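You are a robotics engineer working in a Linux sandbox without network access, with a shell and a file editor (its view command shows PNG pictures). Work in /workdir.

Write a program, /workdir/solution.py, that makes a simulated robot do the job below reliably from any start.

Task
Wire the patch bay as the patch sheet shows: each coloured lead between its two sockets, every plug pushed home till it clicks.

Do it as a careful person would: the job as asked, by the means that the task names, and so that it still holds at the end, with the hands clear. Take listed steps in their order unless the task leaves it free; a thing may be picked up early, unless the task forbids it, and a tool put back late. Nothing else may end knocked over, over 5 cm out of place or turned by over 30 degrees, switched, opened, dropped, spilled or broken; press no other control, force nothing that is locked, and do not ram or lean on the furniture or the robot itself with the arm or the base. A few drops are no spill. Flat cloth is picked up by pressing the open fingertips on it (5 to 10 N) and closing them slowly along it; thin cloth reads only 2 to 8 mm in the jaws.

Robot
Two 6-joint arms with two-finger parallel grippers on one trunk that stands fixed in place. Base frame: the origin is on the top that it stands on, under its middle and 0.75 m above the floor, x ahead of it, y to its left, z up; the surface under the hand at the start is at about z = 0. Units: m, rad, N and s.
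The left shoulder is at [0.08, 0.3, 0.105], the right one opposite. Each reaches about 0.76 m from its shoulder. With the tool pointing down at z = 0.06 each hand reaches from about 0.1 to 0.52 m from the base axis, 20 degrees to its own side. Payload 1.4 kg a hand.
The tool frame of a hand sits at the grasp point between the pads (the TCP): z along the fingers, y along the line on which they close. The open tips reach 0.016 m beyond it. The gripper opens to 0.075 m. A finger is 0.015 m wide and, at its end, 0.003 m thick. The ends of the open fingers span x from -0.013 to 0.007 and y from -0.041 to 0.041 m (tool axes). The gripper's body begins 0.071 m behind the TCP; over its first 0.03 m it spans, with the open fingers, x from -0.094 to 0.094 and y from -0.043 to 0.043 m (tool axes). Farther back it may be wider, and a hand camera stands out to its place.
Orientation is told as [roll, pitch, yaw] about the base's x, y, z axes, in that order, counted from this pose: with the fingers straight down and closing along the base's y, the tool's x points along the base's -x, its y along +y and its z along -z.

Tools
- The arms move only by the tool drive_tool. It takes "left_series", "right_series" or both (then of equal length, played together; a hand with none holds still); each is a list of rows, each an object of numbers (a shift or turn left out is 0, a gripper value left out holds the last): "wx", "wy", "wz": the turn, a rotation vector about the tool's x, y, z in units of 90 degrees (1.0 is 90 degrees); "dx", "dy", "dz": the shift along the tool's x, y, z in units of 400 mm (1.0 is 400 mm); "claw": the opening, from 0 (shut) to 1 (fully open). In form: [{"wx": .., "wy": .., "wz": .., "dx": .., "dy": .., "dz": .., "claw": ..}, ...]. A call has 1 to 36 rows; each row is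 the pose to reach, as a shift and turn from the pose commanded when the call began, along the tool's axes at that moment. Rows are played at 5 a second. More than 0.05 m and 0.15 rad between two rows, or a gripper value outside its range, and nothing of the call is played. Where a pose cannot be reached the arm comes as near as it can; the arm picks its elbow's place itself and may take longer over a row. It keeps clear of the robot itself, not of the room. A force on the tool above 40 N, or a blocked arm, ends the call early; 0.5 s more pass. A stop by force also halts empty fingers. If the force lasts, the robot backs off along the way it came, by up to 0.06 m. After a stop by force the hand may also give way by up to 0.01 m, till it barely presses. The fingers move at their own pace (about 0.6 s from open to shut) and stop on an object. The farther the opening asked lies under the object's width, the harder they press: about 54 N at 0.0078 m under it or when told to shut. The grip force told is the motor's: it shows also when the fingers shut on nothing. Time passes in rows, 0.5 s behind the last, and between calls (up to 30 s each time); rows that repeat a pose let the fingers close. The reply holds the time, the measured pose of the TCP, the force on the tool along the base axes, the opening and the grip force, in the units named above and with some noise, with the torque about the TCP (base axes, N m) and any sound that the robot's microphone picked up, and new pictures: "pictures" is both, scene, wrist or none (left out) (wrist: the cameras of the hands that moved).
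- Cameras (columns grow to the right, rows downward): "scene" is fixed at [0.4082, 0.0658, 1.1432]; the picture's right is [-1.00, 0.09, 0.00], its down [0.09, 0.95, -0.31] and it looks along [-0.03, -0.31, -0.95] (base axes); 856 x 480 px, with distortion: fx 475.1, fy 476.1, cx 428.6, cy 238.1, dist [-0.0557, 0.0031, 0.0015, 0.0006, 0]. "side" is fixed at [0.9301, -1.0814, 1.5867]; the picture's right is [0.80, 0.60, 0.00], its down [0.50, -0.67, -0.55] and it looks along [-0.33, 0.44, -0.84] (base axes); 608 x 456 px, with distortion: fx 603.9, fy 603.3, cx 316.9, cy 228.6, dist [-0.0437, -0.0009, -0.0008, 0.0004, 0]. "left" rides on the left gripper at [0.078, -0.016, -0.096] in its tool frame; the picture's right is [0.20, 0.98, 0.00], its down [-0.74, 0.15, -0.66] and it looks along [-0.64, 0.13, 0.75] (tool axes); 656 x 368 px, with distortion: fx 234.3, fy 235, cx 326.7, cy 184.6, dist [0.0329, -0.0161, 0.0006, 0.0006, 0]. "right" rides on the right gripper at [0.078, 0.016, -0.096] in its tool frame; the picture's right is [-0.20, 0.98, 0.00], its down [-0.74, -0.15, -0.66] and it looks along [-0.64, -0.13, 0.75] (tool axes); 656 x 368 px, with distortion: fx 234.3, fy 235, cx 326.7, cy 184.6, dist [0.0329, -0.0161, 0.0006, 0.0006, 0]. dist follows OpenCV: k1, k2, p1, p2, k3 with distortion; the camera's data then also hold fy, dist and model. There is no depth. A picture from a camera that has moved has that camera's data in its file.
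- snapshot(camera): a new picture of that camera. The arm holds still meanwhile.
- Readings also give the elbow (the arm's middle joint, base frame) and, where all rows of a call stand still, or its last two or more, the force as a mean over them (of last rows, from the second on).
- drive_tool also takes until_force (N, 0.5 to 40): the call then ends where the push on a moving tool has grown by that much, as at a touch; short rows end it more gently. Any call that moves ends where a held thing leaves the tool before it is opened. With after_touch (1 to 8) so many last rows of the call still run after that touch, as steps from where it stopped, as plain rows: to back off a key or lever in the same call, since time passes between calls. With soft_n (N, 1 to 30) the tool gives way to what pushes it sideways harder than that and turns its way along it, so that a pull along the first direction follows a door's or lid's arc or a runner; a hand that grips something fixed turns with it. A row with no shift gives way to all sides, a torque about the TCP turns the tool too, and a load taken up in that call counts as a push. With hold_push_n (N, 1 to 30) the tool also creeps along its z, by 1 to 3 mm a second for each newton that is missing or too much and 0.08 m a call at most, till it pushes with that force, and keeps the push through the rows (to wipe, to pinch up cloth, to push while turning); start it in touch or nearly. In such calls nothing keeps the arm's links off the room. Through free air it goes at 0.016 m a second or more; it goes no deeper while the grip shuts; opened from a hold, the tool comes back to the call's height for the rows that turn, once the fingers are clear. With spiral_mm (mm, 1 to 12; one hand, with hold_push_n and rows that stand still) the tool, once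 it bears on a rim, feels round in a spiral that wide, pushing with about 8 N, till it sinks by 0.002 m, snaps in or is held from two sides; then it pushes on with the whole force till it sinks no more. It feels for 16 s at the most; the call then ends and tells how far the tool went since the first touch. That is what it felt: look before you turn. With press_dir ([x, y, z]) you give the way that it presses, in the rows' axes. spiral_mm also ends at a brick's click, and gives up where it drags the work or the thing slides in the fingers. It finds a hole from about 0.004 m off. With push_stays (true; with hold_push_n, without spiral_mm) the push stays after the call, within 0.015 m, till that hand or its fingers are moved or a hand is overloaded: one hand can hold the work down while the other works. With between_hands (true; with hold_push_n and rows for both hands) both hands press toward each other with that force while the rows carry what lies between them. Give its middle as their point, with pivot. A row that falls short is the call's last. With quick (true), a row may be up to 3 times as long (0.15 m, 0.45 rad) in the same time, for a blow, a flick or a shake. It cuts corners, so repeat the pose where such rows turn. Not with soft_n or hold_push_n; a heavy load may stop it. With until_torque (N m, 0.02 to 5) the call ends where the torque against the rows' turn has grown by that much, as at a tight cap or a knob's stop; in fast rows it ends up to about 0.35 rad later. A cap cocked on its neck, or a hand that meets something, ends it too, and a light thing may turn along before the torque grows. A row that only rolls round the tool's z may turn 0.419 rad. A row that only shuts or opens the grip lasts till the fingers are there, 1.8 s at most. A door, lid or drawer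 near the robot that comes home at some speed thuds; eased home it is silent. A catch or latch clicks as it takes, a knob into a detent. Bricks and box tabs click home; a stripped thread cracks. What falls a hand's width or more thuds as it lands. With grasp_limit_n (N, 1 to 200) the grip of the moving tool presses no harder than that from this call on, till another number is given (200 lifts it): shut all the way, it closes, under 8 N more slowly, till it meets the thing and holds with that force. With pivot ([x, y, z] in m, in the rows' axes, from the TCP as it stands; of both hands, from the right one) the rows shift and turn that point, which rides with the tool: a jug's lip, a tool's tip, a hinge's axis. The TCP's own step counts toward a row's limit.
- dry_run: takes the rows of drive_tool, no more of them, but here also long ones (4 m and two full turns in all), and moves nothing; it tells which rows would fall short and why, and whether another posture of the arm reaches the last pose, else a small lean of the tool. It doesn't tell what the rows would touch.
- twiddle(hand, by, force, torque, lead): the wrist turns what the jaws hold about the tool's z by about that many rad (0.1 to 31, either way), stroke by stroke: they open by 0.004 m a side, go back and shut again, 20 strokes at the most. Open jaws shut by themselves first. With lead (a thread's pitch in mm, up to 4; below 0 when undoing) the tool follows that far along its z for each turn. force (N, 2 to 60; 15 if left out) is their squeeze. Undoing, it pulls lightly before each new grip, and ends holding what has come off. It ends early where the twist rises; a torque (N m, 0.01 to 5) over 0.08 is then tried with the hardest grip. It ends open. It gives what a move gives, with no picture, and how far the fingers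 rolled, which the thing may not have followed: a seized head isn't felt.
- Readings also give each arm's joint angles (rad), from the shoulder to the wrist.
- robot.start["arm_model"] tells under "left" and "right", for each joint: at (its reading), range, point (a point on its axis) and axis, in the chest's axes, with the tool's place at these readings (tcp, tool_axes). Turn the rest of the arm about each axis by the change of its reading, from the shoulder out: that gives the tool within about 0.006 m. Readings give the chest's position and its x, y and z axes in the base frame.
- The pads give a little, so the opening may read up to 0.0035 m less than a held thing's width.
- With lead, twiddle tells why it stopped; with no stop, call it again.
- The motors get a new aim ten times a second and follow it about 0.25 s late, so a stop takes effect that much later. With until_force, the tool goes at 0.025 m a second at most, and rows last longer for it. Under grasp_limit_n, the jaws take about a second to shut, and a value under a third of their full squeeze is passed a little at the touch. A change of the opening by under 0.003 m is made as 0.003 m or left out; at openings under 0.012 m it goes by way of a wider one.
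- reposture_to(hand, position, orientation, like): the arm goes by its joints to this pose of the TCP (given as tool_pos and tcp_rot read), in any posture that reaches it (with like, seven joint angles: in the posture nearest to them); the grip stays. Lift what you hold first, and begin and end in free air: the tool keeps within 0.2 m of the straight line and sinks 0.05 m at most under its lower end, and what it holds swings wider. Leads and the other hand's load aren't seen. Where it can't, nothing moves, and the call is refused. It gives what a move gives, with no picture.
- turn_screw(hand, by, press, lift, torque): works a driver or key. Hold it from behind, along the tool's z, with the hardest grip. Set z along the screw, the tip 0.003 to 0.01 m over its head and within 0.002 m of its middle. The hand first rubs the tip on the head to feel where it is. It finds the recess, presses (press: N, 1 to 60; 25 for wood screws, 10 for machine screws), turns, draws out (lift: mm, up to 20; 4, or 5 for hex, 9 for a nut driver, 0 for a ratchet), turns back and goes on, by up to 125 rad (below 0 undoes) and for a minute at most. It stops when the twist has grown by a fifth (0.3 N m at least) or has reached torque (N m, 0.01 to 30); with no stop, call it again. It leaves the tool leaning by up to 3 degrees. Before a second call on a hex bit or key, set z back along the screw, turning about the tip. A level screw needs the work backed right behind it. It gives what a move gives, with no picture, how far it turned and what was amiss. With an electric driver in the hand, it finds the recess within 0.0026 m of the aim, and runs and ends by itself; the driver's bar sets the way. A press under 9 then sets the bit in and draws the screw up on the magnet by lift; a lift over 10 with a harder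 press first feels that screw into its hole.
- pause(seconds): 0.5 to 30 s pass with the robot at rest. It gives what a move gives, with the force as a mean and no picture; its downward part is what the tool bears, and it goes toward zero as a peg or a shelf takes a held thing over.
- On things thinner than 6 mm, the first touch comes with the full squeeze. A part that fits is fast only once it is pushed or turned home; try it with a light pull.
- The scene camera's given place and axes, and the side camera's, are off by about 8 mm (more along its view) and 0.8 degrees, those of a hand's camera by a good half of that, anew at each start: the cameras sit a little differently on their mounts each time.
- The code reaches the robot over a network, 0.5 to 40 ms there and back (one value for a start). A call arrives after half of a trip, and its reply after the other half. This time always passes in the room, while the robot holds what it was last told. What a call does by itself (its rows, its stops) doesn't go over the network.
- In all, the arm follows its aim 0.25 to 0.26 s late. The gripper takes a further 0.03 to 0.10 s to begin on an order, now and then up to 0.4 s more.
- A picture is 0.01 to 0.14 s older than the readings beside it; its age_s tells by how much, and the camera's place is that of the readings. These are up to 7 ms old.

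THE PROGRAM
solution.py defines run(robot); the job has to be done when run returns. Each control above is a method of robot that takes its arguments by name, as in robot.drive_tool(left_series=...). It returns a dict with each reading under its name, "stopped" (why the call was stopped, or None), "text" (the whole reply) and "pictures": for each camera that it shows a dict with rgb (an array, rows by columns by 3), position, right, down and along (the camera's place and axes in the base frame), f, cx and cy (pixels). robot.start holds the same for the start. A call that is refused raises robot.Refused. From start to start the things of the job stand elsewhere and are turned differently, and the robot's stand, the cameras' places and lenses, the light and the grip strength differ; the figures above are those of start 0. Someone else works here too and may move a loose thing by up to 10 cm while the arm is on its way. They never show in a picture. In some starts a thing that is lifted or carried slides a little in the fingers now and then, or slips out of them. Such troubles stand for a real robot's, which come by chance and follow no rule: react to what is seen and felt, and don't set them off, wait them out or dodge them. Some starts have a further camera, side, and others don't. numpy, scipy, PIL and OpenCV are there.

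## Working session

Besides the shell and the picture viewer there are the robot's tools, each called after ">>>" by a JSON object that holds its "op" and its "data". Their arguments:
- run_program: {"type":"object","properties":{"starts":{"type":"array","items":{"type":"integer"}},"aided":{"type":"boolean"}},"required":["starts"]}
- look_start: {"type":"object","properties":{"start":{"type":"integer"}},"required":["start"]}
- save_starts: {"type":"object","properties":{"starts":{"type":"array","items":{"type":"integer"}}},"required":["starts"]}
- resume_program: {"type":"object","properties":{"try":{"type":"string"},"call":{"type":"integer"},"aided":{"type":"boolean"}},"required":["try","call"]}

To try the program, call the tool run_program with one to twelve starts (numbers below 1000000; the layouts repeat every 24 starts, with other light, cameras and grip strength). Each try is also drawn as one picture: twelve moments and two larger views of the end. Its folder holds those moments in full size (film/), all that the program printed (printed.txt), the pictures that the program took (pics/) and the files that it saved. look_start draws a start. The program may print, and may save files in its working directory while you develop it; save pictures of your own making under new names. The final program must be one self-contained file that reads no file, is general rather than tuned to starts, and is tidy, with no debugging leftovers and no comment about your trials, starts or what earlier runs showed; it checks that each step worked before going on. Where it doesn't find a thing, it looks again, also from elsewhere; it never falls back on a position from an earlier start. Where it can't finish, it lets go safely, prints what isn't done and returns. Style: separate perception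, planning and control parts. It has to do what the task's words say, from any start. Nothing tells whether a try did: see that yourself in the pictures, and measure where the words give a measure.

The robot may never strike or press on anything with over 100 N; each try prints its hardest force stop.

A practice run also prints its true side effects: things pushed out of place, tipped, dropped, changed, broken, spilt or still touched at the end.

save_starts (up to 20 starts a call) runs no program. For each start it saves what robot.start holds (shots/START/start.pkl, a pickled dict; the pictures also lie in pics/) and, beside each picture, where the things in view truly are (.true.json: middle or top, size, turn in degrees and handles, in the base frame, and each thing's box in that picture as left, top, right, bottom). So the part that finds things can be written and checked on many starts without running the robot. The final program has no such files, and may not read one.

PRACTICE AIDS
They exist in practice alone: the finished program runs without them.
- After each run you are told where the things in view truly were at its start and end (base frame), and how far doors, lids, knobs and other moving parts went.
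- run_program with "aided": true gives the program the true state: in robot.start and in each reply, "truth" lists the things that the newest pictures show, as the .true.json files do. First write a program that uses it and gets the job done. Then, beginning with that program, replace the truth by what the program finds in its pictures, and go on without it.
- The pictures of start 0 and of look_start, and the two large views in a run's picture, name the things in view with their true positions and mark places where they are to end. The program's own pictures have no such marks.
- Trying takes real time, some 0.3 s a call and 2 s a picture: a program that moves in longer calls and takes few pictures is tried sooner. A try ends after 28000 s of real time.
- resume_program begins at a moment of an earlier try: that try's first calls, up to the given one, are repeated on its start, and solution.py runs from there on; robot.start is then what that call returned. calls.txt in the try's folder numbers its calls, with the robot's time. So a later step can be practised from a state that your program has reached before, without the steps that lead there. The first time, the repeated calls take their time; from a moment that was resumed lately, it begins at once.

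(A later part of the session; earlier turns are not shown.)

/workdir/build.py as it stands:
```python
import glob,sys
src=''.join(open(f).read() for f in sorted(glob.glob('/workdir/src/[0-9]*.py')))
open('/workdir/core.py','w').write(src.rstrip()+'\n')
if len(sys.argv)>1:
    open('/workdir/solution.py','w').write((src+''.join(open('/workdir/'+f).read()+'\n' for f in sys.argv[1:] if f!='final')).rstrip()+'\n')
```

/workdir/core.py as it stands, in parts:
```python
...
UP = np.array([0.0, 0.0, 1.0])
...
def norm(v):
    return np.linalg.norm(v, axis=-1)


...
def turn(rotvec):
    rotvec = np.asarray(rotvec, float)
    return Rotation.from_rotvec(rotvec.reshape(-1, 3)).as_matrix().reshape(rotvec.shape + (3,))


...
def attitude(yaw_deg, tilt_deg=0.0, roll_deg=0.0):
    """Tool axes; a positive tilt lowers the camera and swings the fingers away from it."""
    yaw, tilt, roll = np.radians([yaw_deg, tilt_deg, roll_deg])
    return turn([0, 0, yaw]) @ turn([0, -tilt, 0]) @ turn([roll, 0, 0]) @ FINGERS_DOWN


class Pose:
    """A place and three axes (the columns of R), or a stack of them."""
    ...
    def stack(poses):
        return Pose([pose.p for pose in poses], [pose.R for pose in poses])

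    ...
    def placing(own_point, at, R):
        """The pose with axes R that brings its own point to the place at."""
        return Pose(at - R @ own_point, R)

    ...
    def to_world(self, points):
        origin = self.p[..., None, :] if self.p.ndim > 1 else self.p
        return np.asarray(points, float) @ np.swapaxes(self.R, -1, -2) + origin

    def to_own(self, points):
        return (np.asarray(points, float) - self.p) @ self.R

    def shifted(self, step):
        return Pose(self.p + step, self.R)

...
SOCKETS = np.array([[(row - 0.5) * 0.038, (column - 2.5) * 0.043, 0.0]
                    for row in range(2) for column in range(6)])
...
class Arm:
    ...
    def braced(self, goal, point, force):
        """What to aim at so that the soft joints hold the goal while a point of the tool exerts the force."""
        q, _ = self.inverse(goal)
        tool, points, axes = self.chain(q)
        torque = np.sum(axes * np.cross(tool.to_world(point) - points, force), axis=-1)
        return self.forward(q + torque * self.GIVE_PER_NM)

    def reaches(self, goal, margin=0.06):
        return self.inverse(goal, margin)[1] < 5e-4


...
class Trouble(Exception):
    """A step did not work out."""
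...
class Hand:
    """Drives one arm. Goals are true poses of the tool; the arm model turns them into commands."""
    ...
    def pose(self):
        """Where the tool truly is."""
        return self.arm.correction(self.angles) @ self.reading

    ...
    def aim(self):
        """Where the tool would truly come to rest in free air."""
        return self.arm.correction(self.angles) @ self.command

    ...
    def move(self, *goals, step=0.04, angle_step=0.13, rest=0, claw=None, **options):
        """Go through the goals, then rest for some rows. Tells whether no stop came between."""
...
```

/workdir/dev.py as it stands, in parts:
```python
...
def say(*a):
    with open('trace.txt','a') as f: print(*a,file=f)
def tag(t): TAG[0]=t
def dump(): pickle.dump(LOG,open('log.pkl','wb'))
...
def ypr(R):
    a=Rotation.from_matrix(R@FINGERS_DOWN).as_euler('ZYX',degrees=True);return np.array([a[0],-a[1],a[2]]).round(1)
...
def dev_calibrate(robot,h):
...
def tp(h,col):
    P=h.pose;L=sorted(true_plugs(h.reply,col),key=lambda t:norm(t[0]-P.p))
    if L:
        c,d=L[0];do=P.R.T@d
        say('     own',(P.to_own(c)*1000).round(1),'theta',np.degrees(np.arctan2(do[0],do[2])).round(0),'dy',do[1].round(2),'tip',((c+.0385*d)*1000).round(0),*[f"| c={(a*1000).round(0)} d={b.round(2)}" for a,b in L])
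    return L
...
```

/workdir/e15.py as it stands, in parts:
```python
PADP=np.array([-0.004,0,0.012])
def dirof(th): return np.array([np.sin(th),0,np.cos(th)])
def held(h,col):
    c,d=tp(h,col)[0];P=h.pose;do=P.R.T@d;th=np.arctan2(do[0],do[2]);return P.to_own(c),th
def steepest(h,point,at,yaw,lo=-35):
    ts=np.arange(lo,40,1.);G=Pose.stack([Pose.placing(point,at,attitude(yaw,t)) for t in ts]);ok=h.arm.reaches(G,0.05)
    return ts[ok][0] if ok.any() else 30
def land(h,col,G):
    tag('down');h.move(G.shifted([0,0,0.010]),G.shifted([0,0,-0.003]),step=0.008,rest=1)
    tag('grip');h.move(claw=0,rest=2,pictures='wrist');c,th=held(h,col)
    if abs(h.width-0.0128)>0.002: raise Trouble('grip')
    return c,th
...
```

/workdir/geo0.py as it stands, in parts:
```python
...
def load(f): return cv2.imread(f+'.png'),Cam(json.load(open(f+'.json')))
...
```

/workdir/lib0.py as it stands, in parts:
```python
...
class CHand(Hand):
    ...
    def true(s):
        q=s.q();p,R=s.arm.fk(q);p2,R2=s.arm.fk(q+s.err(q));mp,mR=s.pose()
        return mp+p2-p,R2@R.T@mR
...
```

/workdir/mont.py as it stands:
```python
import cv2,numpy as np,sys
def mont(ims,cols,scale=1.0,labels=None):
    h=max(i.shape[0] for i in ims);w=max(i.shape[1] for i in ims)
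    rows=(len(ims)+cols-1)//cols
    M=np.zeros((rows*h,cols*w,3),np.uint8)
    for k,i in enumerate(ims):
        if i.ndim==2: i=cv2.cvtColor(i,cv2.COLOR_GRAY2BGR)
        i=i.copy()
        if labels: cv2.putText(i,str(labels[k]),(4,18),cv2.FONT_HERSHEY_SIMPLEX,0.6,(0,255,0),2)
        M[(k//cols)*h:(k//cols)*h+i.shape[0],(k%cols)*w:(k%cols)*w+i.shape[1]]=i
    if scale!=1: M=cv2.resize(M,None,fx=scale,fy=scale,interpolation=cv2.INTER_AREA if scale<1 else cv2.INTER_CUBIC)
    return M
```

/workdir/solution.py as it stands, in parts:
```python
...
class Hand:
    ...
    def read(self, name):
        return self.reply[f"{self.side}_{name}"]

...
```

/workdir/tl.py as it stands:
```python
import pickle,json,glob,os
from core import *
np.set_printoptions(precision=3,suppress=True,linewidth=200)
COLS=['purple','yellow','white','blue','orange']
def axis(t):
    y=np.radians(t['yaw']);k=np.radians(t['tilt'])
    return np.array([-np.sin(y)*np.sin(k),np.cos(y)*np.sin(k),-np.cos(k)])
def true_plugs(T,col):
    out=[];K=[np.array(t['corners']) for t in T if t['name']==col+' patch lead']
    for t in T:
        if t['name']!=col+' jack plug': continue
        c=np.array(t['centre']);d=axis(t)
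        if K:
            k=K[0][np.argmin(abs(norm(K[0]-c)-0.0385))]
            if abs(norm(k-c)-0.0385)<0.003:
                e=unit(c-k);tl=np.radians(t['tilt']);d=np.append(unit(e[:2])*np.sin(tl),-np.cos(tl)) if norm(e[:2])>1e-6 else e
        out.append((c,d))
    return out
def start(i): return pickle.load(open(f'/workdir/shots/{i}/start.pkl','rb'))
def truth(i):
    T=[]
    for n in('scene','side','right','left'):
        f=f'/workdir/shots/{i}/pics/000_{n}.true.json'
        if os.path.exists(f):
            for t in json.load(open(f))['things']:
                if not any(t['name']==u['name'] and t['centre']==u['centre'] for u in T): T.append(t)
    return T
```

```bash
cd /workdir && cat > e16.py <<'E'
def fwd(yaw): return np.array([np.cos(np.radians(yaw)),np.sin(np.radians(yaw)),0])
def left(yaw): return fwd(yaw+90)
def stage_for(h,g,yaw,bay):
    X,Y,W=[a.ravel() for a in np.meshgrid(np.arange(0.18,0.345,0.015),g[1]+np.arange(-0.12,0.121,0.015),yaw+np.arange(-60,61,6.))]
    cost=np.hypot(X-g[0],Y-g[1])+0.07*abs(np.radians(W-yaw))
    ok=(abs(Y-bay.p[1])>0.20)&((Y>bay.p[1])|(X>0.26))
    o=np.argsort(np.where(ok,cost,9))[:600]
    G=Pose.stack([Pose.placing(PADP,np.array([X[i],Y[i],0.012]),attitude(W[i],-34)) for i in o]);r=h.arm.reaches(G,0.07)
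    i=o[np.argmax(r)];return X[i],Y[i],W[i]
def touching(at,yaw,t):
    R=attitude(yaw,t);low=min((R@np.array([x,0,0.016]))[2] for x in(-0.008,0.004));P=Pose.placing(PADP,at,R);P.p[2]=-low+0.004;return P
def pick(h,col,c,d,bay):
    g=c-0.014*d;yaw=np.degrees(np.arctan2(-d[1],-d[0]))
    way=[Pose.placing(PADP,g+[0,0,z],attitude(yaw,steepest(h,PADP,g+[0,0,z],yaw))) for z in (0.10,0.06,0.03,0.012)]
    say('pick yaw',yaw,[float(ypr(w.R)[1]) for w in way])
    P=h.pose;rad=np.degrees(np.arctan2(g[1]+0.3,g[0]-0.06))
    tag(col+' over');h.move(Pose([max(P.p[0],0.3),P.p[1],0.26],attitude(ypr(P.R)[0],30)),Pose([max(g[0],0.3),g[1],0.26],attitude(rad/2,30)),claw=0.45,pictures='both')
    h.move(*way[:2],rest=1,pictures='both');tp(h,col)
    c,d=min(true_plugs(h.reply,col),key=lambda t:norm(t[0]-c));g=c-0.014*d
    t=ypr(way[-1].R)[1]
    h.move(Pose.placing(PADP,g+[0,0,0.02],way[2].R),step=0.02,rest=1,pictures='wrist');tp(h,col)
    c,th=land(h,col,touching(g,yaw,t))
    if t>-31:
        x,y,yaw=stage_for(h,g,yaw,bay);say('stage',x,y,yaw);at=np.array([x,y,0.007]);G=touching(at,yaw,t)
        tag('drag');h.move(h.pose.shifted([0,0,0.006]),G.shifted([0,0,0.003]),G,step=0.015,angle_step=0.08,pictures='both');tp(h,col)
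        h.move(claw=0.30,rest=1)
        G=touching(at,yaw,-34)
        tag('tilt');h.move(h.aim.shifted([0,0,0.004]),G.shifted([0,0,0.004]),G.shifted([0,0,-0.003]),step=0.008,rest=1,pictures='wrist');tp(h,col)
        tag('grip');h.move(claw=0,rest=2,pictures='wrist');c,th=held(h,col)
        if abs(h.width-0.0128)>0.002: raise Trouble('grip')
    return c,th
def raise_up(h,col,c,th,bay):
    tip=c+0.0385*dirof(th);y0,t0,_=ypr(h.pose.R);p0=h.pose.to_world(tip);T=np.degrees(th)
    if p0[1]<bay.p[1]: at,yaw=np.array([0.37,min(p0[1],bay.p[1]-0.22),0.02]),np.clip(y0,-25,0)
    else: at,yaw=np.array([max(0.30,p0[0]+0.04),max(p0[1],bay.p[1]+0.23),0.02]),np.clip(y0,-5,10)
    tag('raise');h.move(*[Pose.placing(tip,p0+(at-p0)*k+[0,0,0.008],attitude(y0+(yaw-y0)*k,t0+(T-t0)*k)) for k in (0.1,0.3,0.5,0.75,1)],step=0.02,angle_step=0.1,pictures='both');tp(h,col)
    tag('lift');h.move(Pose.placing(tip,np.array([at[0],at[1],0.33]),attitude(yaw/2,T)),step=0.025,pictures='both');tp(h,col)
def other(h,col,s,yaw):
    L=sorted(true_plugs(h.reply,col),key=lambda t:norm(t[0]-h.pose.p));c,d=L[1];t=c+0.0385*d;F=np.array([fwd(yaw),left(yaw),UP])
    say('     B tip-hole',(F@(t-s)*1000).round(1),'lean',np.degrees(np.arcsin(F[:2]@d)).round(0),'B-A',(F@(t-L[0][0]-0.0385*L[0][1])*1000).round(0))
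    return t,d
def drop(h,col,tip,T,s,yaw,side,away):
    R=attitude(yaw,T);at=s-side*0.05*left(yaw)
    def A(z,o=0): return Pose.placing(tip,at+o+[0,0,z],R)
    tag('carry');h.move(A(0.285,away),step=0.02,pictures='both');other(h,col,s,yaw)
    tag('lower');h.move(A(0.17,away),A(0.135),step=0.015,rest=3,pictures='both');other(h,col,s,yaw)
    for k in range(7):
        tag('land');h.move(A(0.05),step=0.012,rest=1,pictures='both');t,d=other(h,col,s,yaw)
        if t[2]<s[2]-0.0015 and norm((t-s)[:2])<0.005: break
        e=(s-t)*[1,1,0];e*=min(1,0.04/norm(e));up=A(0.135);at=at+e
        tag('again');h.move(up,A(0.135),step=0.012,rest=3,pictures='wrist');other(h,col,s,yaw)
    else: raise Trouble('no landing')
    say('LANDED',col,k)
    for j in range(3):
        if t[2]<s[2]-0.007: break
        at=at+d*[1,1,0]*0.12
        tag('erect');h.move(A(0.05),step=0.008,rest=1,pictures='both');t,d=other(h,col,s,yaw)
def seat(h,col,s,yaw,c,th):
    tip=c+0.0385*dirof(th);R=attitude(yaw,np.degrees(th))
    tag('hover');h.move(Pose.placing(tip,s+[0,0,0.05],R),Pose.placing(tip,s+[0,0,0.009],R),step=0.015,rest=1,pictures='both');cc,d=tp(h,col)[0]
    for k in range(3):
        t=cc+0.0385*d;e=s-t;e[2]=0
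        tag('align');h.move(h.aim.shifted(e+[0,0,s[2]+0.004-t[2]]),step=0.004,rest=1,pictures='wrist');cc,d=tp(h,col)[0]
        if norm((cc+0.0385*d-s)[:2])<0.0011: break
    top=h.aim;z0=h.pose.to_world(tip)[2]
    tag('peck');h.move(h.arm.braced(top.shifted([0,0,-0.008]),tip,-1.5*UP),step=0.005,rest=1,pictures='wrist');cc,d=tp(h,col)[0]
    for F in (2,4):
        dz=h.pose.to_world(tip)[2]-z0
        tag(f'push{F}');h.move(h.arm.braced(top.shifted([0,0,dz-0.005]),tip,-F*UP),step=0.01,rest=1,pictures='wrist');cc,d=tp(h,col)[0]
    if cc[2]>0.0805: raise Trouble('missed')
    tag('relax');h.move(h.pose,step=0.02);
    h.move(claw=0.33,rest=1,pictures='wrist');tp(h,col)
def near(h,col,s): return min(true_plugs(h.reply,col),key=lambda t:norm(t[0]-s-[0,0,0.02]))
def home(h,col,s,yaw,T=25):
    for attempt in range(3):
        c,d=near(h,col,s);g=c-0.021*d;G=Pose.placing(PADP,g,attitude(yaw,T))
        tag('steepen');h.move(G,step=0.01,angle_step=0.1,rest=1,pictures='both');tp(h,col)
        c,d=near(h,col,s);e=(c-0.021*d-h.pose.to_world(PADP))
        if norm(e)>0.002: h.move(h.aim.shifted(e),rest=1,pictures='wrist')
        tag('grip');h.move(claw=0,rest=2,pictures='wrist');tp(h,col)
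        top=h.pose;z0=top.p[2];snap=False
        for F,w in ((5,0),(14,0),(18,2.5),(21,4)):
            dz=h.pose.p[2]-z0;G=top.shifted([0,0,dz-0.004]);mid=G.to_own(s+[0,0,-0.008])
            way=[G]+([Pose.placing(mid,G.to_world(mid),turn(np.radians(w)*np.array([np.cos(a),np.sin(a),0]))@G.R) for a in np.radians(yaw+np.array([-90,-30,30,90,150,210,270]))]+[G] if w else [])
            tag(f'home{F}');h.move(*[h.arm.braced(g,PADP,-F*UP) for g in way],step=0.015,rest=1,pictures='wrist');tp(h,col)
            if 'snap' in h.reply['text']: snap=True;break
        tag('relax');h.move(h.pose,step=0.02)
        h.move(claw=0.33,rest=1,pictures='wrist');tp(h,col)
        if snap: break
    say('HOME',col,snap,attempt,F)
    tag('out');h.move(h.aim@Pose([0,0,-0.05]),Pose(h.aim.p-0.025*fwd(yaw)+[0,0,0.13],h.aim.R),step=0.02,pictures='both');tp(h,col)
def reach_b(h,col,s,yaw,T=25):
    c,d=near(h,col,s);G=Pose.placing(PADP,c-0.021*d,attitude(yaw,T))
    tag('toB');h.move(Pose(G.p-0.025*fwd(yaw)+[0,0,0.12],G.R),G@Pose([0,0,-0.045]),step=0.02,claw=0.42,rest=1,pictures='both');tp(h,col)
def lead(h,col,bay,side,sb,yl,away,sa,ya,ypa,ypb):
    S=bay.to_world(SOCKETS)
    P=true_plugs(h.reply,col)
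    if len(P)<2: P=true_plugs(T0,col)
    c,d=min(P,key=lambda t:side*t[0][1])
    c,th=pick(h,col,c,d,bay);tip=c+0.0385*dirof(th);T=np.degrees(th)
    raise_up(h,col,c,th,bay)
    drop(h,col,tip,T,S[sb],yl,side,np.array([*away,0]))
    seat(h,col,S[sa],ya,c,th);home(h,col,S[sa],ypa)
    reach_b(h,col,S[sb],ypb);home(h,col,S[sb],ypb);dump()
def true_bay(r,bay):
    for t in r['truth']:
        if 'bay' in t['name']: say(t)
    say([t['name'] for t in r['truth']])
def main(robot):
    global T0
    h=Hand(robot,'right');bay=dev_calibrate(robot,h);T0=robot.start;true_bay(T0,bay)
    if norm(bay.p-[0.29,-0.2905,0.045])<0.008: bay=Pose([0.290,-0.2905,0.045])
    lead(h,'white',bay,-1,10,10,(0,0),5,0,0,10)
    lead(h,'yellow',bay,1,7,-10,(0,0),0,0,0,-10)
    lead(h,'blue',bay,-1,6,25,(0.01,-0.015),2,30,20,40)
    lead(h,'purple',bay,1,11,-30,(0.01,0.015),4,-20,-20,-40)
    lead(h,'orange',bay,1,9,-20,(0.02,0),3,-20,0,25)
E
python3 - <<'E'
import json,glob
for i in range(24):
    for n in ('scene','side'):
        try: T=json.load(open(f'/workdir/shots/{i}/pics/000_{n}.true.json'))
        except: continue
        if i in(0,1): print(i,n,T.keys(),[t['name'] for t in T['things']])
E
cat runs/018_start0/printed.txt | head -20; cat runs/004_start13/trace.txt | head -5
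```

```text
0 scene dict_keys(['time_s', 'things']) ['purple patch lead', 'purple jack plug', 'purple jack plug', 'yellow patch lead', 'yellow jack plug', 'yellow jack plug', 'white patch lead', 'white jack plug', 'white jack plug', 'blue patch lead', 'blue jack plug', 'blue jack plug', 'orange patch lead', 'orange jack plug', 'orange jack plug', 'patch sheet']
0 side dict_keys(['time_s', 'things']) ['purple patch lead', 'purple jack plug', 'purple jack plug', 'yellow patch lead', 'yellow jack plug', 'yellow jack plug', 'white patch lead', 'white jack plug', 'white jack plug', 'blue patch lead', 'blue jack plug', 'blue jack plug', 'orange patch lead', 'orange jack plug', 'orange jack plug', 'patch sheet']
1 scene dict_keys(['time_s', 'things']) ['purple patch lead', 'purple jack plug', 'purple jack plug', 'yellow patch lead', 'yellow jack plug', 'yellow jack plug', 'white patch lead', 'white jack plug', 'white jack plug', 'blue patch lead', 'blue jack plug', 'blue jack plug', 'orange patch lead', 'orange jack plug', 'orange jack plug', 'burnt valve']
1 side dict_keys(['time_s', 'things']) ['purple patch lead', 'purple jack plug', 'purple jack plug', 'yellow patch lead', 'yellow jack plug', 'yellow jack plug', 'white patch lead', 'white jack plug', 'white jack plug', 'blue patch lead', 'blue jack plug', 'blue jack plug', 'orange patch lead', 'orange jack plug', 'orange jack plug', 'burnt valve']
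Traceback (most recent call last):
  File "solution.py", line 511, in run
    try: main(robot)
         ~~~~^^^^^^^
  File "solution.py", line 636, in main
    finish(h,'purple',S[11],0,-10,S[4],-10,-10)
    ~~~~~~^^^^^^^^^^^^^^^^^^^^^^^^^^^^^^^^^^^^^
  File "solution.py", line 620, in finish
    seat(h,col,s2,y2,c,th);home(h,col,s2,yp);back(h,col,0.02);dump()
    ~~~~^^^^^^^^^^^^^^^^^^
  File "solution.py", line 587, in seat
    if cc[2]>0.0805: raise Trouble('missed')
                     ^^^^^^^^^^^^^^^^^^^^^^^
<run_path>.Trouble: missedcat: runs/004_start13/trace.txt: No such file or directory
```

```bash
cd /workdir && python3 - <<'E'
from tl import *
for i in range(24):
    print(i,[(t['name'],t['centre'],t.get('size'),t['yaw']) for t in truth(i) if 'plug' not in t['name'] and 'lead' not in t['name']])
from mont import *
ims=[start(i)['pictures']['scene']['rgb'][...,::-1] for i in (1,2,3,5)]
cv2.imwrite('v/a.png',mont(ims,2,1,[1,2,3,5]))
E
```

```text
0 [('patch sheet', [0.11, -0.58, 0.107], [0.34, 0.153, 0.213], 89.0)]
1 [('burnt valve', [0.2, 0.48, 0.044], [0.021, 0.021, 0.054], 90.0)]
2 [('burnt valve', [0.2, 0.48, 0.044], [0.021, 0.021, 0.054], 90.0)]
3 [('burnt valve', [0.2, 0.48, 0.044], [0.021, 0.021, 0.054], 90.0)]
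4 [('patch sheet', [0.096, -0.593, 0.107], [0.34, 0.153, 0.213], 95.0)]
5 [('burnt valve', [0.2, 0.48, 0.044], [0.021, 0.021, 0.054], 90.0)]
6 [('patch sheet', [0.047, -0.565, 0.107], [0.34, 0.153, 0.213], 89.0)]
7 [('burnt valve', [0.2, 0.48, 0.044], [0.021, 0.021, 0.054], 90.0)]
8 [('patch sheet', [0.102, -0.546, 0.107], [0.34, 0.153, 0.213], 89.0)]
9 [('patch sheet', [0.075, -0.59, 0.107], [0.34, 0.153, 0.213], 75.0)]
10 [('burnt valve', [0.2, 0.48, 0.044], [0.021, 0.021, 0.054], 90.0)]
11 [('burnt valve', [0.2, 0.48, 0.044], [0.021, 0.021, 0.054], 90.0)]
12 [('thumb nut', [0.248, 0.604, 0.134], [0.026, 0.026, 0.016], 90.0)]
13 [('patch sheet', [0.08, -0.577, 0.107], [0.34, 0.153, 0.213], 99.0)]
14 [('patch sheet', [0.027, -0.557, 0.107], [0.34, 0.153, 0.213], 118.0)]
15 [('burnt valve', [0.2, 0.48, 0.044], [0.021, 0.021, 0.054], 90.0)]
16 [('burnt valve', [0.2, 0.48, 0.044], [0.021, 0.021, 0.054], 90.0)]
17 [('patch sheet', [0.094, -0.56, 0.107], [0.34, 0.153, 0.213], 86.0)]
18 [('burnt valve', [0.2, 0.48, 0.044], [0.021, 0.021, 0.054], 90.0)]
19 [('burnt valve', [0.2, 0.48, 0.044], [0.021, 0.021, 0.054], 90.0)]
20 [('burnt valve', [0.2, 0.48, 0.044], [0.021, 0.021, 0.054], 90.0)]
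21 [('burnt valve', [0.2, 0.48, 0.044], [0.021, 0.021, 0.054], 90.0)]
22 [('burnt valve', [0.2, 0.48, 0.044], [0.021, 0.021, 0.054], 90.0)]
23 [('valve holder', [0.2, 0.48, 0.012], [0.06, 0.06, 0.024], 90.0)]
```

View /workdir/v/a.png

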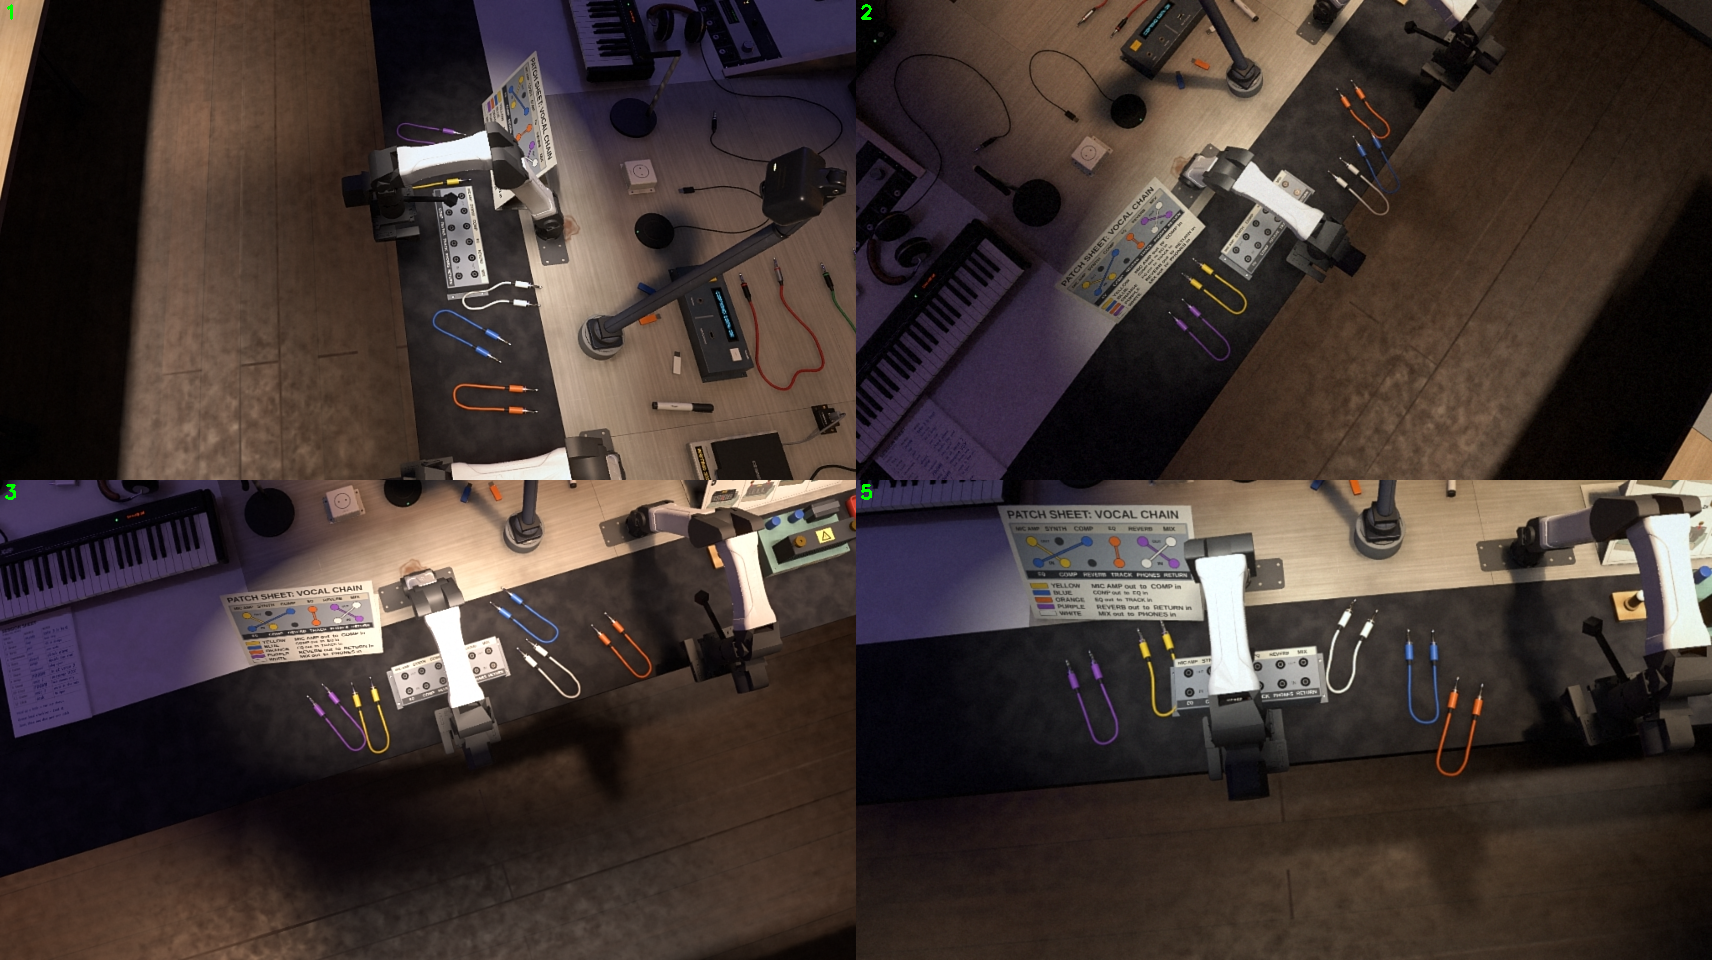

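```bash
cd /workdir && python3 build.py dev.py e16.py && python3 -c "import ast;ast.parse(open('solution.py').read())"
```

```text
(no output)
```

>>> {"op": "run_program", "data": {"starts": [0,24,48], "aided": true}}

```text
start 0: the program crashed; ended at 13 s after 6 calls; force stops 0; side effects: none; picture: runs/019_start0/film.png
truly, at the start (base frame, m): purple patch lead middle [0.471, -0.582, 0.0]; purple jack plug middle [0.386, -0.638, 0.007], turned 109.0 degrees; purple jack plug middle [0.37, -0.593, 0.007], turned 109.0 degrees; yellow patch lead middle [0.346, -0.536, 0.004]; yellow jack plug middle [0.245, -0.524, 0.007], turned 69.0 degrees; yellow jack plug middle [0.262, -0.479, 0.007], turned 70.0 degrees; white patch lead middle [0.282, -0.039, 0.004]; white jack plug middle [0.205, -0.106, 0.007], turned 118.0 degrees; white jack plug middle [0.183, -0.064, 0.007], turned 118.0 degrees; blue patch lead middle [0.397, 0.014, 0.004]; blue jack plug middle [0.295, 0.008, 0.007], turned 80.0 degrees; blue jack plug middle [0.304, 0.055, 0.007], turned 79.0 degrees; orange patch lead middle [0.285, 0.09, 0.004]; orange jack plug middle [0.183, 0.075, 0.007], turned 83.0 degrees; orange jack plug middle [0.189, 0.122, 0.007], turned 83.0 degrees; patch sheet middle [0.11, -0.58, 0.107], turned 89.0 degrees
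truly, at the end (base frame, m): purple patch lead middle [0.471, -0.582, 0.0]; purple jack plug middle [0.386, -0.638, 0.007], turned 109.0 degrees; purple jack plug middle [0.37, -0.593, 0.007], turned 109.0 degrees; yellow patch lead middle [0.346, -0.536, 0.004]; yellow jack plug middle [0.245, -0.524, 0.007], turned 69.0 degrees; yellow jack plug middle [0.262, -0.479, 0.007], turned 70.0 degrees; white patch lead middle [0.282, -0.039, 0.004]; white jack plug middle [0.205, -0.106, 0.007], turned 118.0 degrees; white jack plug middle [0.183, -0.064, 0.007], turned 118.0 degrees; blue patch lead middle [0.397, 0.014, 0.004]; blue jack plug middle [0.295, 0.008, 0.007], turned 80.0 degrees; blue jack plug middle [0.304, 0.055, 0.007], turned 79.0 degrees; orange patch lead middle [0.285, 0.09, 0.004]; orange jack plug middle [0.183, 0.075, 0.007], turned 83.0 degrees; orange jack plug middle [0.189, 0.122, 0.007], turned 83.0 degrees; burnt valve middle [0.2, 0.48, 0.044], turned 90.0 degrees
Traceback (most recent call last):
  File "solution.py", line 511, in run
    try: main(robot)
         ~~~~^^^^^^^
  File "solution.py", line 652, in main
    lead(h,'white',bay,-1,10,10,(0,0),5,0,0,10)
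    ~~~~^^^^^^^^^^^^^^^^^^^^^^^^^^^^^^^^^^^^^^^
  File "solution.py", line 639, in lead
    c,th=pick(h,col,c,d,bay);tip=c+0.0385*dirof(th);T=np.degrees(th)
         ~~~~^^^^^^^^^^^^^^^
  File "solution.py", line 553, in pick
    way=[Pose.placing(PADP,g+[0,0,z],attitude(yaw,steepest(h,PADP,g+[0,0,z],yaw))) for z in (0.10,0.06,0.03,0.012)]
                      ^^^^
NameError: name 'PADP' is not defined. Did you mean: 'PAD'?

start 24: the program crashed; ended at 12 s after 6 calls; force stops 0; side effects: none; picture: runs/019_start24/film.png
truly, at the start (base frame, m): purple patch lead middle [0.471, -0.582, 0.0]; purple jack plug middle [0.386, -0.638, 0.007], turned 109.0 degrees; purple jack plug middle [0.37, -0.593, 0.007], turned 109.0 degrees; yellow patch lead middle [0.346, -0.536, 0.004]; yellow jack plug middle [0.245, -0.524, 0.007], turned 69.0 degrees; yellow jack plug middle [0.262, -0.479, 0.007], turned 70.0 degrees; white patch lead middle [0.282, -0.039, 0.004]; white jack plug middle [0.205, -0.106, 0.007], turned 118.0 degrees; white jack plug middle [0.183, -0.064, 0.007], turned 118.0 degrees; blue patch lead middle [0.397, 0.014, 0.004]; blue jack plug middle [0.295, 0.008, 0.007], turned 80.0 degrees; blue jack plug middle [0.304, 0.055, 0.007], turned 79.0 degrees; orange patch lead middle [0.285, 0.09, 0.004]; orange jack plug middle [0.183, 0.075, 0.007], turned 83.0 degrees; orange jack plug middle [0.189, 0.122, 0.007], turned 83.0 degrees; patch sheet middle [0.11, -0.58, 0.107], turned 89.0 degrees
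truly, at the end (base frame, m): purple patch lead middle [0.471, -0.582, 0.0]; purple jack plug middle [0.386, -0.638, 0.007], turned 109.0 degrees; purple jack plug middle [0.37, -0.593, 0.007], turned 109.0 degrees; yellow patch lead middle [0.346, -0.536, 0.004]; yellow jack plug middle [0.245, -0.524, 0.007], turned 69.0 degrees; yellow jack plug middle [0.262, -0.479, 0.007], turned 70.0 degrees; white patch lead middle [0.282, -0.039, 0.004]; white jack plug middle [0.205, -0.106, 0.007], turned 118.0 degrees; white jack plug middle [0.183, -0.064, 0.007], turned 118.0 degrees; blue patch lead middle [0.397, 0.014, 0.004]; blue jack plug middle [0.295, 0.008, 0.007], turned 80.0 degrees; blue jack plug middle [0.304, 0.055, 0.007], turned 79.0 degrees; orange patch lead middle [0.285, 0.09, 0.004]; orange jack plug middle [0.183, 0.075, 0.007], turned 83.0 degrees; orange jack plug middle [0.189, 0.122, 0.007], turned 83.0 degrees; burnt valve middle [0.2, 0.48, 0.044], turned 90.0 degrees
Traceback (most recent call last):
  File "solution.py", line 511, in run
    try: main(robot)
         ~~~~^^^^^^^
  File "solution.py", line 652, in main
    lead(h,'white',bay,-1,10,10,(0,0),5,0,0,10)
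    ~~~~^^^^^^^^^^^^^^^^^^^^^^^^^^^^^^^^^^^^^^^
  File "solution.py", line 639, in lead
    c,th=pick(h,col,c,d,bay);tip=c+0.0385*dirof(th);T=np.degrees(th)
         ~~~~^^^^^^^^^^^^^^^
  File "solution.py", line 553, in pick
    way=[Pose.placing(PADP,g+[0,0,z],attitude(yaw,steepest(h,PADP,g+[0,0,z],yaw))) for z in (0.10,0.06,0.03,0.012)]
                      ^^^^
NameError: name 'PADP' is not defined. Did you mean: 'PAD'?

start 48: the program crashed; ended at 13 s after 6 calls; force stops 0; side effects: none; picture: runs/019_start48/film.png
truly, at the start (base frame, m): purple patch lead middle [0.471, -0.582, 0.0]; purple jack plug middle [0.386, -0.638, 0.007], turned 109.0 degrees; purple jack plug middle [0.37, -0.593, 0.007], turned 109.0 degrees; yellow patch lead middle [0.346, -0.536, 0.004]; yellow jack plug middle [0.245, -0.524, 0.007], turned 69.0 degrees; yellow jack plug middle [0.262, -0.479, 0.007], turned 70.0 degrees; white patch lead middle [0.282, -0.039, 0.004]; white jack plug middle [0.205, -0.106, 0.007], turned 118.0 degrees; white jack plug middle [0.183, -0.064, 0.007], turned 118.0 degrees; blue patch lead middle [0.397, 0.014, 0.004]; blue jack plug middle [0.295, 0.008, 0.007], turned 80.0 degrees; blue jack plug middle [0.304, 0.055, 0.007], turned 79.0 degrees; orange patch lead middle [0.285, 0.09, 0.004]; orange jack plug middle [0.183, 0.075, 0.007], turned 83.0 degrees; orange jack plug middle [0.189, 0.122, 0.007], turned 83.0 degrees; patch sheet middle [0.11, -0.58, 0.107], turned 89.0 degrees
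truly, at the end (base frame, m): purple patch lead middle [0.471, -0.582, 0.0]; purple jack plug middle [0.386, -0.638, 0.007], turned 109.0 degrees; purple jack plug middle [0.37, -0.593, 0.007], turned 109.0 degrees; yellow patch lead middle [0.346, -0.536, 0.004]; yellow jack plug middle [0.245, -0.524, 0.007], turned 69.0 degrees; yellow jack plug middle [0.262, -0.479, 0.007], turned 70.0 degrees; white patch lead middle [0.282, -0.039, 0.004]; white jack plug middle [0.205, -0.106, 0.007], turned 118.0 degrees; white jack plug middle [0.183, -0.064, 0.007], turned 118.0 degrees; blue patch lead middle [0.397, 0.014, 0.004]; blue jack plug middle [0.295, 0.008, 0.007], turned 80.0 degrees; blue jack plug middle [0.304, 0.055, 0.007], turned 79.0 degrees; orange patch lead middle [0.285, 0.09, 0.004]; orange jack plug middle [0.183, 0.075, 0.007], turned 83.0 degrees; orange jack plug middle [0.189, 0.122, 0.007], turned 83.0 degrees; burnt valve middle [0.2, 0.48, 0.044], turned 90.0 degrees
Traceback (most recent call last):
  File "solution.py", line 511, in run
    try: main(robot)
         ~~~~^^^^^^^
  File "solution.py", line 652, in main
    lead(h,'white',bay,-1,10,10,(0,0),5,0,0,10)
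    ~~~~^^^^^^^^^^^^^^^^^^^^^^^^^^^^^^^^^^^^^^^
  File "solution.py", line 639, in lead
    c,th=pick(h,col,c,d,bay);tip=c+0.0385*dirof(th);T=np.degrees(th)
         ~~~~^^^^^^^^^^^^^^^
  File "solution.py", line 553, in pick
    way=[Pose.placing(PADP,g+[0,0,z],attitude(yaw,steepest(h,PADP,g+[0,0,z],yaw))) for z in (0.10,0.06,0.03,0.012)]
                      ^^^^
NameError: name 'PADP' is not defined. Did you mean: 'PAD'?
```

```bash
cd /workdir && head -11 e15.py >> dev.py && tail -12 dev.py | cut -c1-100 && cat >> build.py <<'E'
import ast,builtins
t=ast.parse(open('/workdir/solution.py').read());defs=set(dir(builtins))
for n in ast.walk(t):
    if isinstance(n,ast.Name) and not isinstance(n.ctx,ast.Load): defs.add(n.id)
    elif isinstance(n,(ast.FunctionDef,ast.ClassDef)): defs.add(n.name)
    elif isinstance(n,ast.arg): defs.add(n.arg)
    elif isinstance(n,ast.alias): defs.add((n.asname or n.name).split('.')[0])
    elif isinstance(n,ast.ExceptHandler) and n.name: defs.add(n.name)
print('undefined:',sorted({n.id for n in ast.walk(t) if isinstance(n,ast.Name) and n.id not in defs}))
E
python3 build.py dev.py e16.py
```

```text
    return np.column_stack([x,y,d])@turn([0,-np.radians(theta),0])
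PADP=np.array([-0.004,0,0.012])
def dirof(th): return np.array([np.sin(th),0,np.cos(th)])
def held(h,col):
    c,d=tp(h,col)[0];P=h.pose;do=P.R.T@d;th=np.arctan2(do[0],do[2]);return P.to_own(c),th
def steepest(h,point,at,yaw,lo=-35):
    ts=np.arange(lo,40,1.);G=Pose.stack([Pose.placing(point,at,attitude(yaw,t)) for t in ts]);ok=h.a
    return ts[ok][0] if ok.any() else 30
def land(h,col,G):
    tag('down');h.move(G.shifted([0,0,0.010]),G.shifted([0,0,-0.003]),step=0.008,rest=1)
    tag('grip');h.move(claw=0,rest=2,pictures='wrist');c,th=held(h,col)
    if abs(h.width-0.0128)>0.002: raise Trouble('grip')
undefined: []
```

```bash
cd /workdir && echo "    return c,th" >> dev.py && tail -3 dev.py && python3 build.py dev.py e16.py
```

```text
    tag('grip');h.move(claw=0,rest=2,pictures='wrist');c,th=held(h,col)
    if abs(h.width-0.0128)>0.002: raise Trouble('grip')
    return c,th
undefined: []
```

>>> {"op": "run_program", "data": {"starts": [0,24], "aided": true}}

```text
start 0: the program crashed; ended at 74 s after 29 calls; force stops 0; side effects: pb white lead b is still touched; picture: runs/020_start0/film.png
truly, at the start (base frame, m): purple patch lead middle [0.471, -0.582, 0.0]; purple jack plug middle [0.386, -0.638, 0.007], turned 109.0 degrees; purple jack plug middle [0.37, -0.593, 0.007], turned 109.0 degrees; yellow patch lead middle [0.346, -0.536, 0.004]; yellow jack plug middle [0.245, -0.524, 0.007], turned 69.0 degrees; yellow jack plug middle [0.262, -0.479, 0.007], turned 70.0 degrees; white patch lead middle [0.282, -0.039, 0.004]; white jack plug middle [0.205, -0.106, 0.007], turned 118.0 degrees; white jack plug middle [0.183, -0.064, 0.007], turned 118.0 degrees; blue patch lead middle [0.397, 0.014, 0.004]; blue jack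 plug middle [0.295, 0.008, 0.007], turned 80.0 degrees; blue jack plug middle [0.304, 0.055, 0.007], turned 79.0 degrees; orange patch lead middle [0.285, 0.09, 0.004]; orange jack plug middle [0.183, 0.075, 0.007], turned 83.0 degrees; orange jack plug middle [0.189, 0.122, 0.007], turned 83.0 degrees; patch sheet middle [0.11, -0.58, 0.107], turned 89.0 degrees
truly, at the end (base frame, m): purple patch lead middle [0.471, -0.582, 0.0]; purple jack plug middle [0.386, -0.638, 0.007], turned 109.0 degrees; purple jack plug middle [0.37, -0.593, 0.007], turned 109.0 degrees; yellow patch lead middle [0.346, -0.536, 0.004]; yellow jack plug middle [0.245, -0.524, 0.007], turned 69.0 degrees; yellow jack plug middle [0.262, -0.479, 0.007], turned 70.0 degrees; white patch lead middle [0.326, -0.223, 0.233]; white jack plug middle [0.32, -0.216, 0.094], turned 113.0 degrees; white jack plug middle [0.301, -0.171, 0.217], turned 101.0 degrees; blue patch lead middle [0.397, 0.014, 0.004]; blue jack plug middle [0.295, 0.008, 0.007], turned 80.0 degrees; blue jack plug middle [0.304, 0.055, 0.007], turned 79.0 degrees; orange patch lead middle [0.285, 0.09, 0.004]; orange jack plug middle [0.183, 0.075, 0.007], turned 83.0 degrees; orange jack plug middle [0.189, 0.122, 0.007], turned 83.0 degrees; burnt valve middle [0.2, 0.48, 0.044], turned 90.0 degrees
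Traceback (most recent call last):
  File "solution.py", line 511, in run
    try: main(robot)
         ~~~~^^^^^^^
  File "solution.py", line 664, in main
    lead(h,'white',bay,-1,10,10,(0,0),5,0,0,10)
    ~~~~^^^^^^^^^^^^^^^^^^^^^^^^^^^^^^^^^^^^^^^
  File "solution.py", line 653, in lead
    drop(h,col,tip,T,S[sb],yl,side,np.array([*away,0]))
    ~~~~^^^^^^^^^^^^^^^^^^^^^^^^^^^^^^^^^^^^^^^^^^^^^^^
  File "solution.py", line 603, in drop
    else: raise Trouble('no landing')
          ^^^^^^^^^^^^^^^^^^^^^^^^^^^
<run_path>.Trouble: no landing

start 24: the program crashed; ended at 73 s after 29 calls; force stops 0; side effects: pb white lead b is still touched; picture: runs/020_start24/film.png
truly, at the start (base frame, m): purple patch lead middle [0.471, -0.582, 0.0]; purple jack plug middle [0.386, -0.638, 0.007], turned 109.0 degrees; purple jack plug middle [0.37, -0.593, 0.007], turned 109.0 degrees; yellow patch lead middle [0.346, -0.536, 0.004]; yellow jack plug middle [0.245, -0.524, 0.007], turned 69.0 degrees; yellow jack plug middle [0.262, -0.479, 0.007], turned 70.0 degrees; white patch lead middle [0.282, -0.039, 0.004]; white jack plug middle [0.205, -0.106, 0.007], turned 118.0 degrees; white jack plug middle [0.183, -0.064, 0.007], turned 118.0 degrees; blue patch lead middle [0.397, 0.014, 0.004]; blue jack plug middle [0.295, 0.008, 0.007], turned 80.0 degrees; blue jack plug middle [0.304, 0.055, 0.007], turned 79.0 degrees; orange patch lead middle [0.285, 0.09, 0.004]; orange jack plug middle [0.183, 0.075, 0.007], turned 83.0 degrees; orange jack plug middle [0.189, 0.122, 0.007], turned 83.0 degrees; patch sheet middle [0.11, -0.58, 0.107], turned 89.0 degrees
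truly, at the end (base frame, m): purple patch lead middle [0.471, -0.582, 0.0]; purple jack plug middle [0.386, -0.638, 0.007], turned 109.0 degrees; purple jack plug middle [0.37, -0.593, 0.007], turned 109.0 degrees; yellow patch lead middle [0.346, -0.536, 0.004]; yellow jack plug middle [0.245, -0.524, 0.007], turned 69.0 degrees; yellow jack plug middle [0.262, -0.479, 0.007], turned 70.0 degrees; white patch lead middle [0.328, -0.222, 0.232]; white jack plug middle [0.32, -0.217, 0.093], turned 118.0 degrees; white jack plug middle [0.298, -0.172, 0.217], turned 102.0 degrees; blue patch lead middle [0.397, 0.014, 0.004]; blue jack plug middle [0.295, 0.008, 0.007], turned 80.0 degrees; blue jack plug middle [0.304, 0.055, 0.007], turned 79.0 degrees; orange patch lead middle [0.285, 0.09, 0.004]; orange jack plug middle [0.183, 0.075, 0.007], turned 83.0 degrees; orange jack plug middle [0.189, 0.122, 0.007], turned 83.0 degrees; burnt valve middle [0.2, 0.48, 0.044], turned 90.0 degrees
Traceback (most recent call last):
  File "solution.py", line 511, in run
    try: main(robot)
         ~~~~^^^^^^^
  File "solution.py", line 664, in main
    lead(h,'white',bay,-1,10,10,(0,0),5,0,0,10)
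    ~~~~^^^^^^^^^^^^^^^^^^^^^^^^^^^^^^^^^^^^^^^
  File "solution.py", line 653, in lead
    drop(h,col,tip,T,S[sb],yl,side,np.array([*away,0]))
    ~~~~^^^^^^^^^^^^^^^^^^^^^^^^^^^^^^^^^^^^^^^^^^^^^^^
  File "solution.py", line 603, in drop
    else: raise Trouble('no landing')
          ^^^^^^^^^^^^^^^^^^^^^^^^^^^
<run_path>.Trouble: no landing
```

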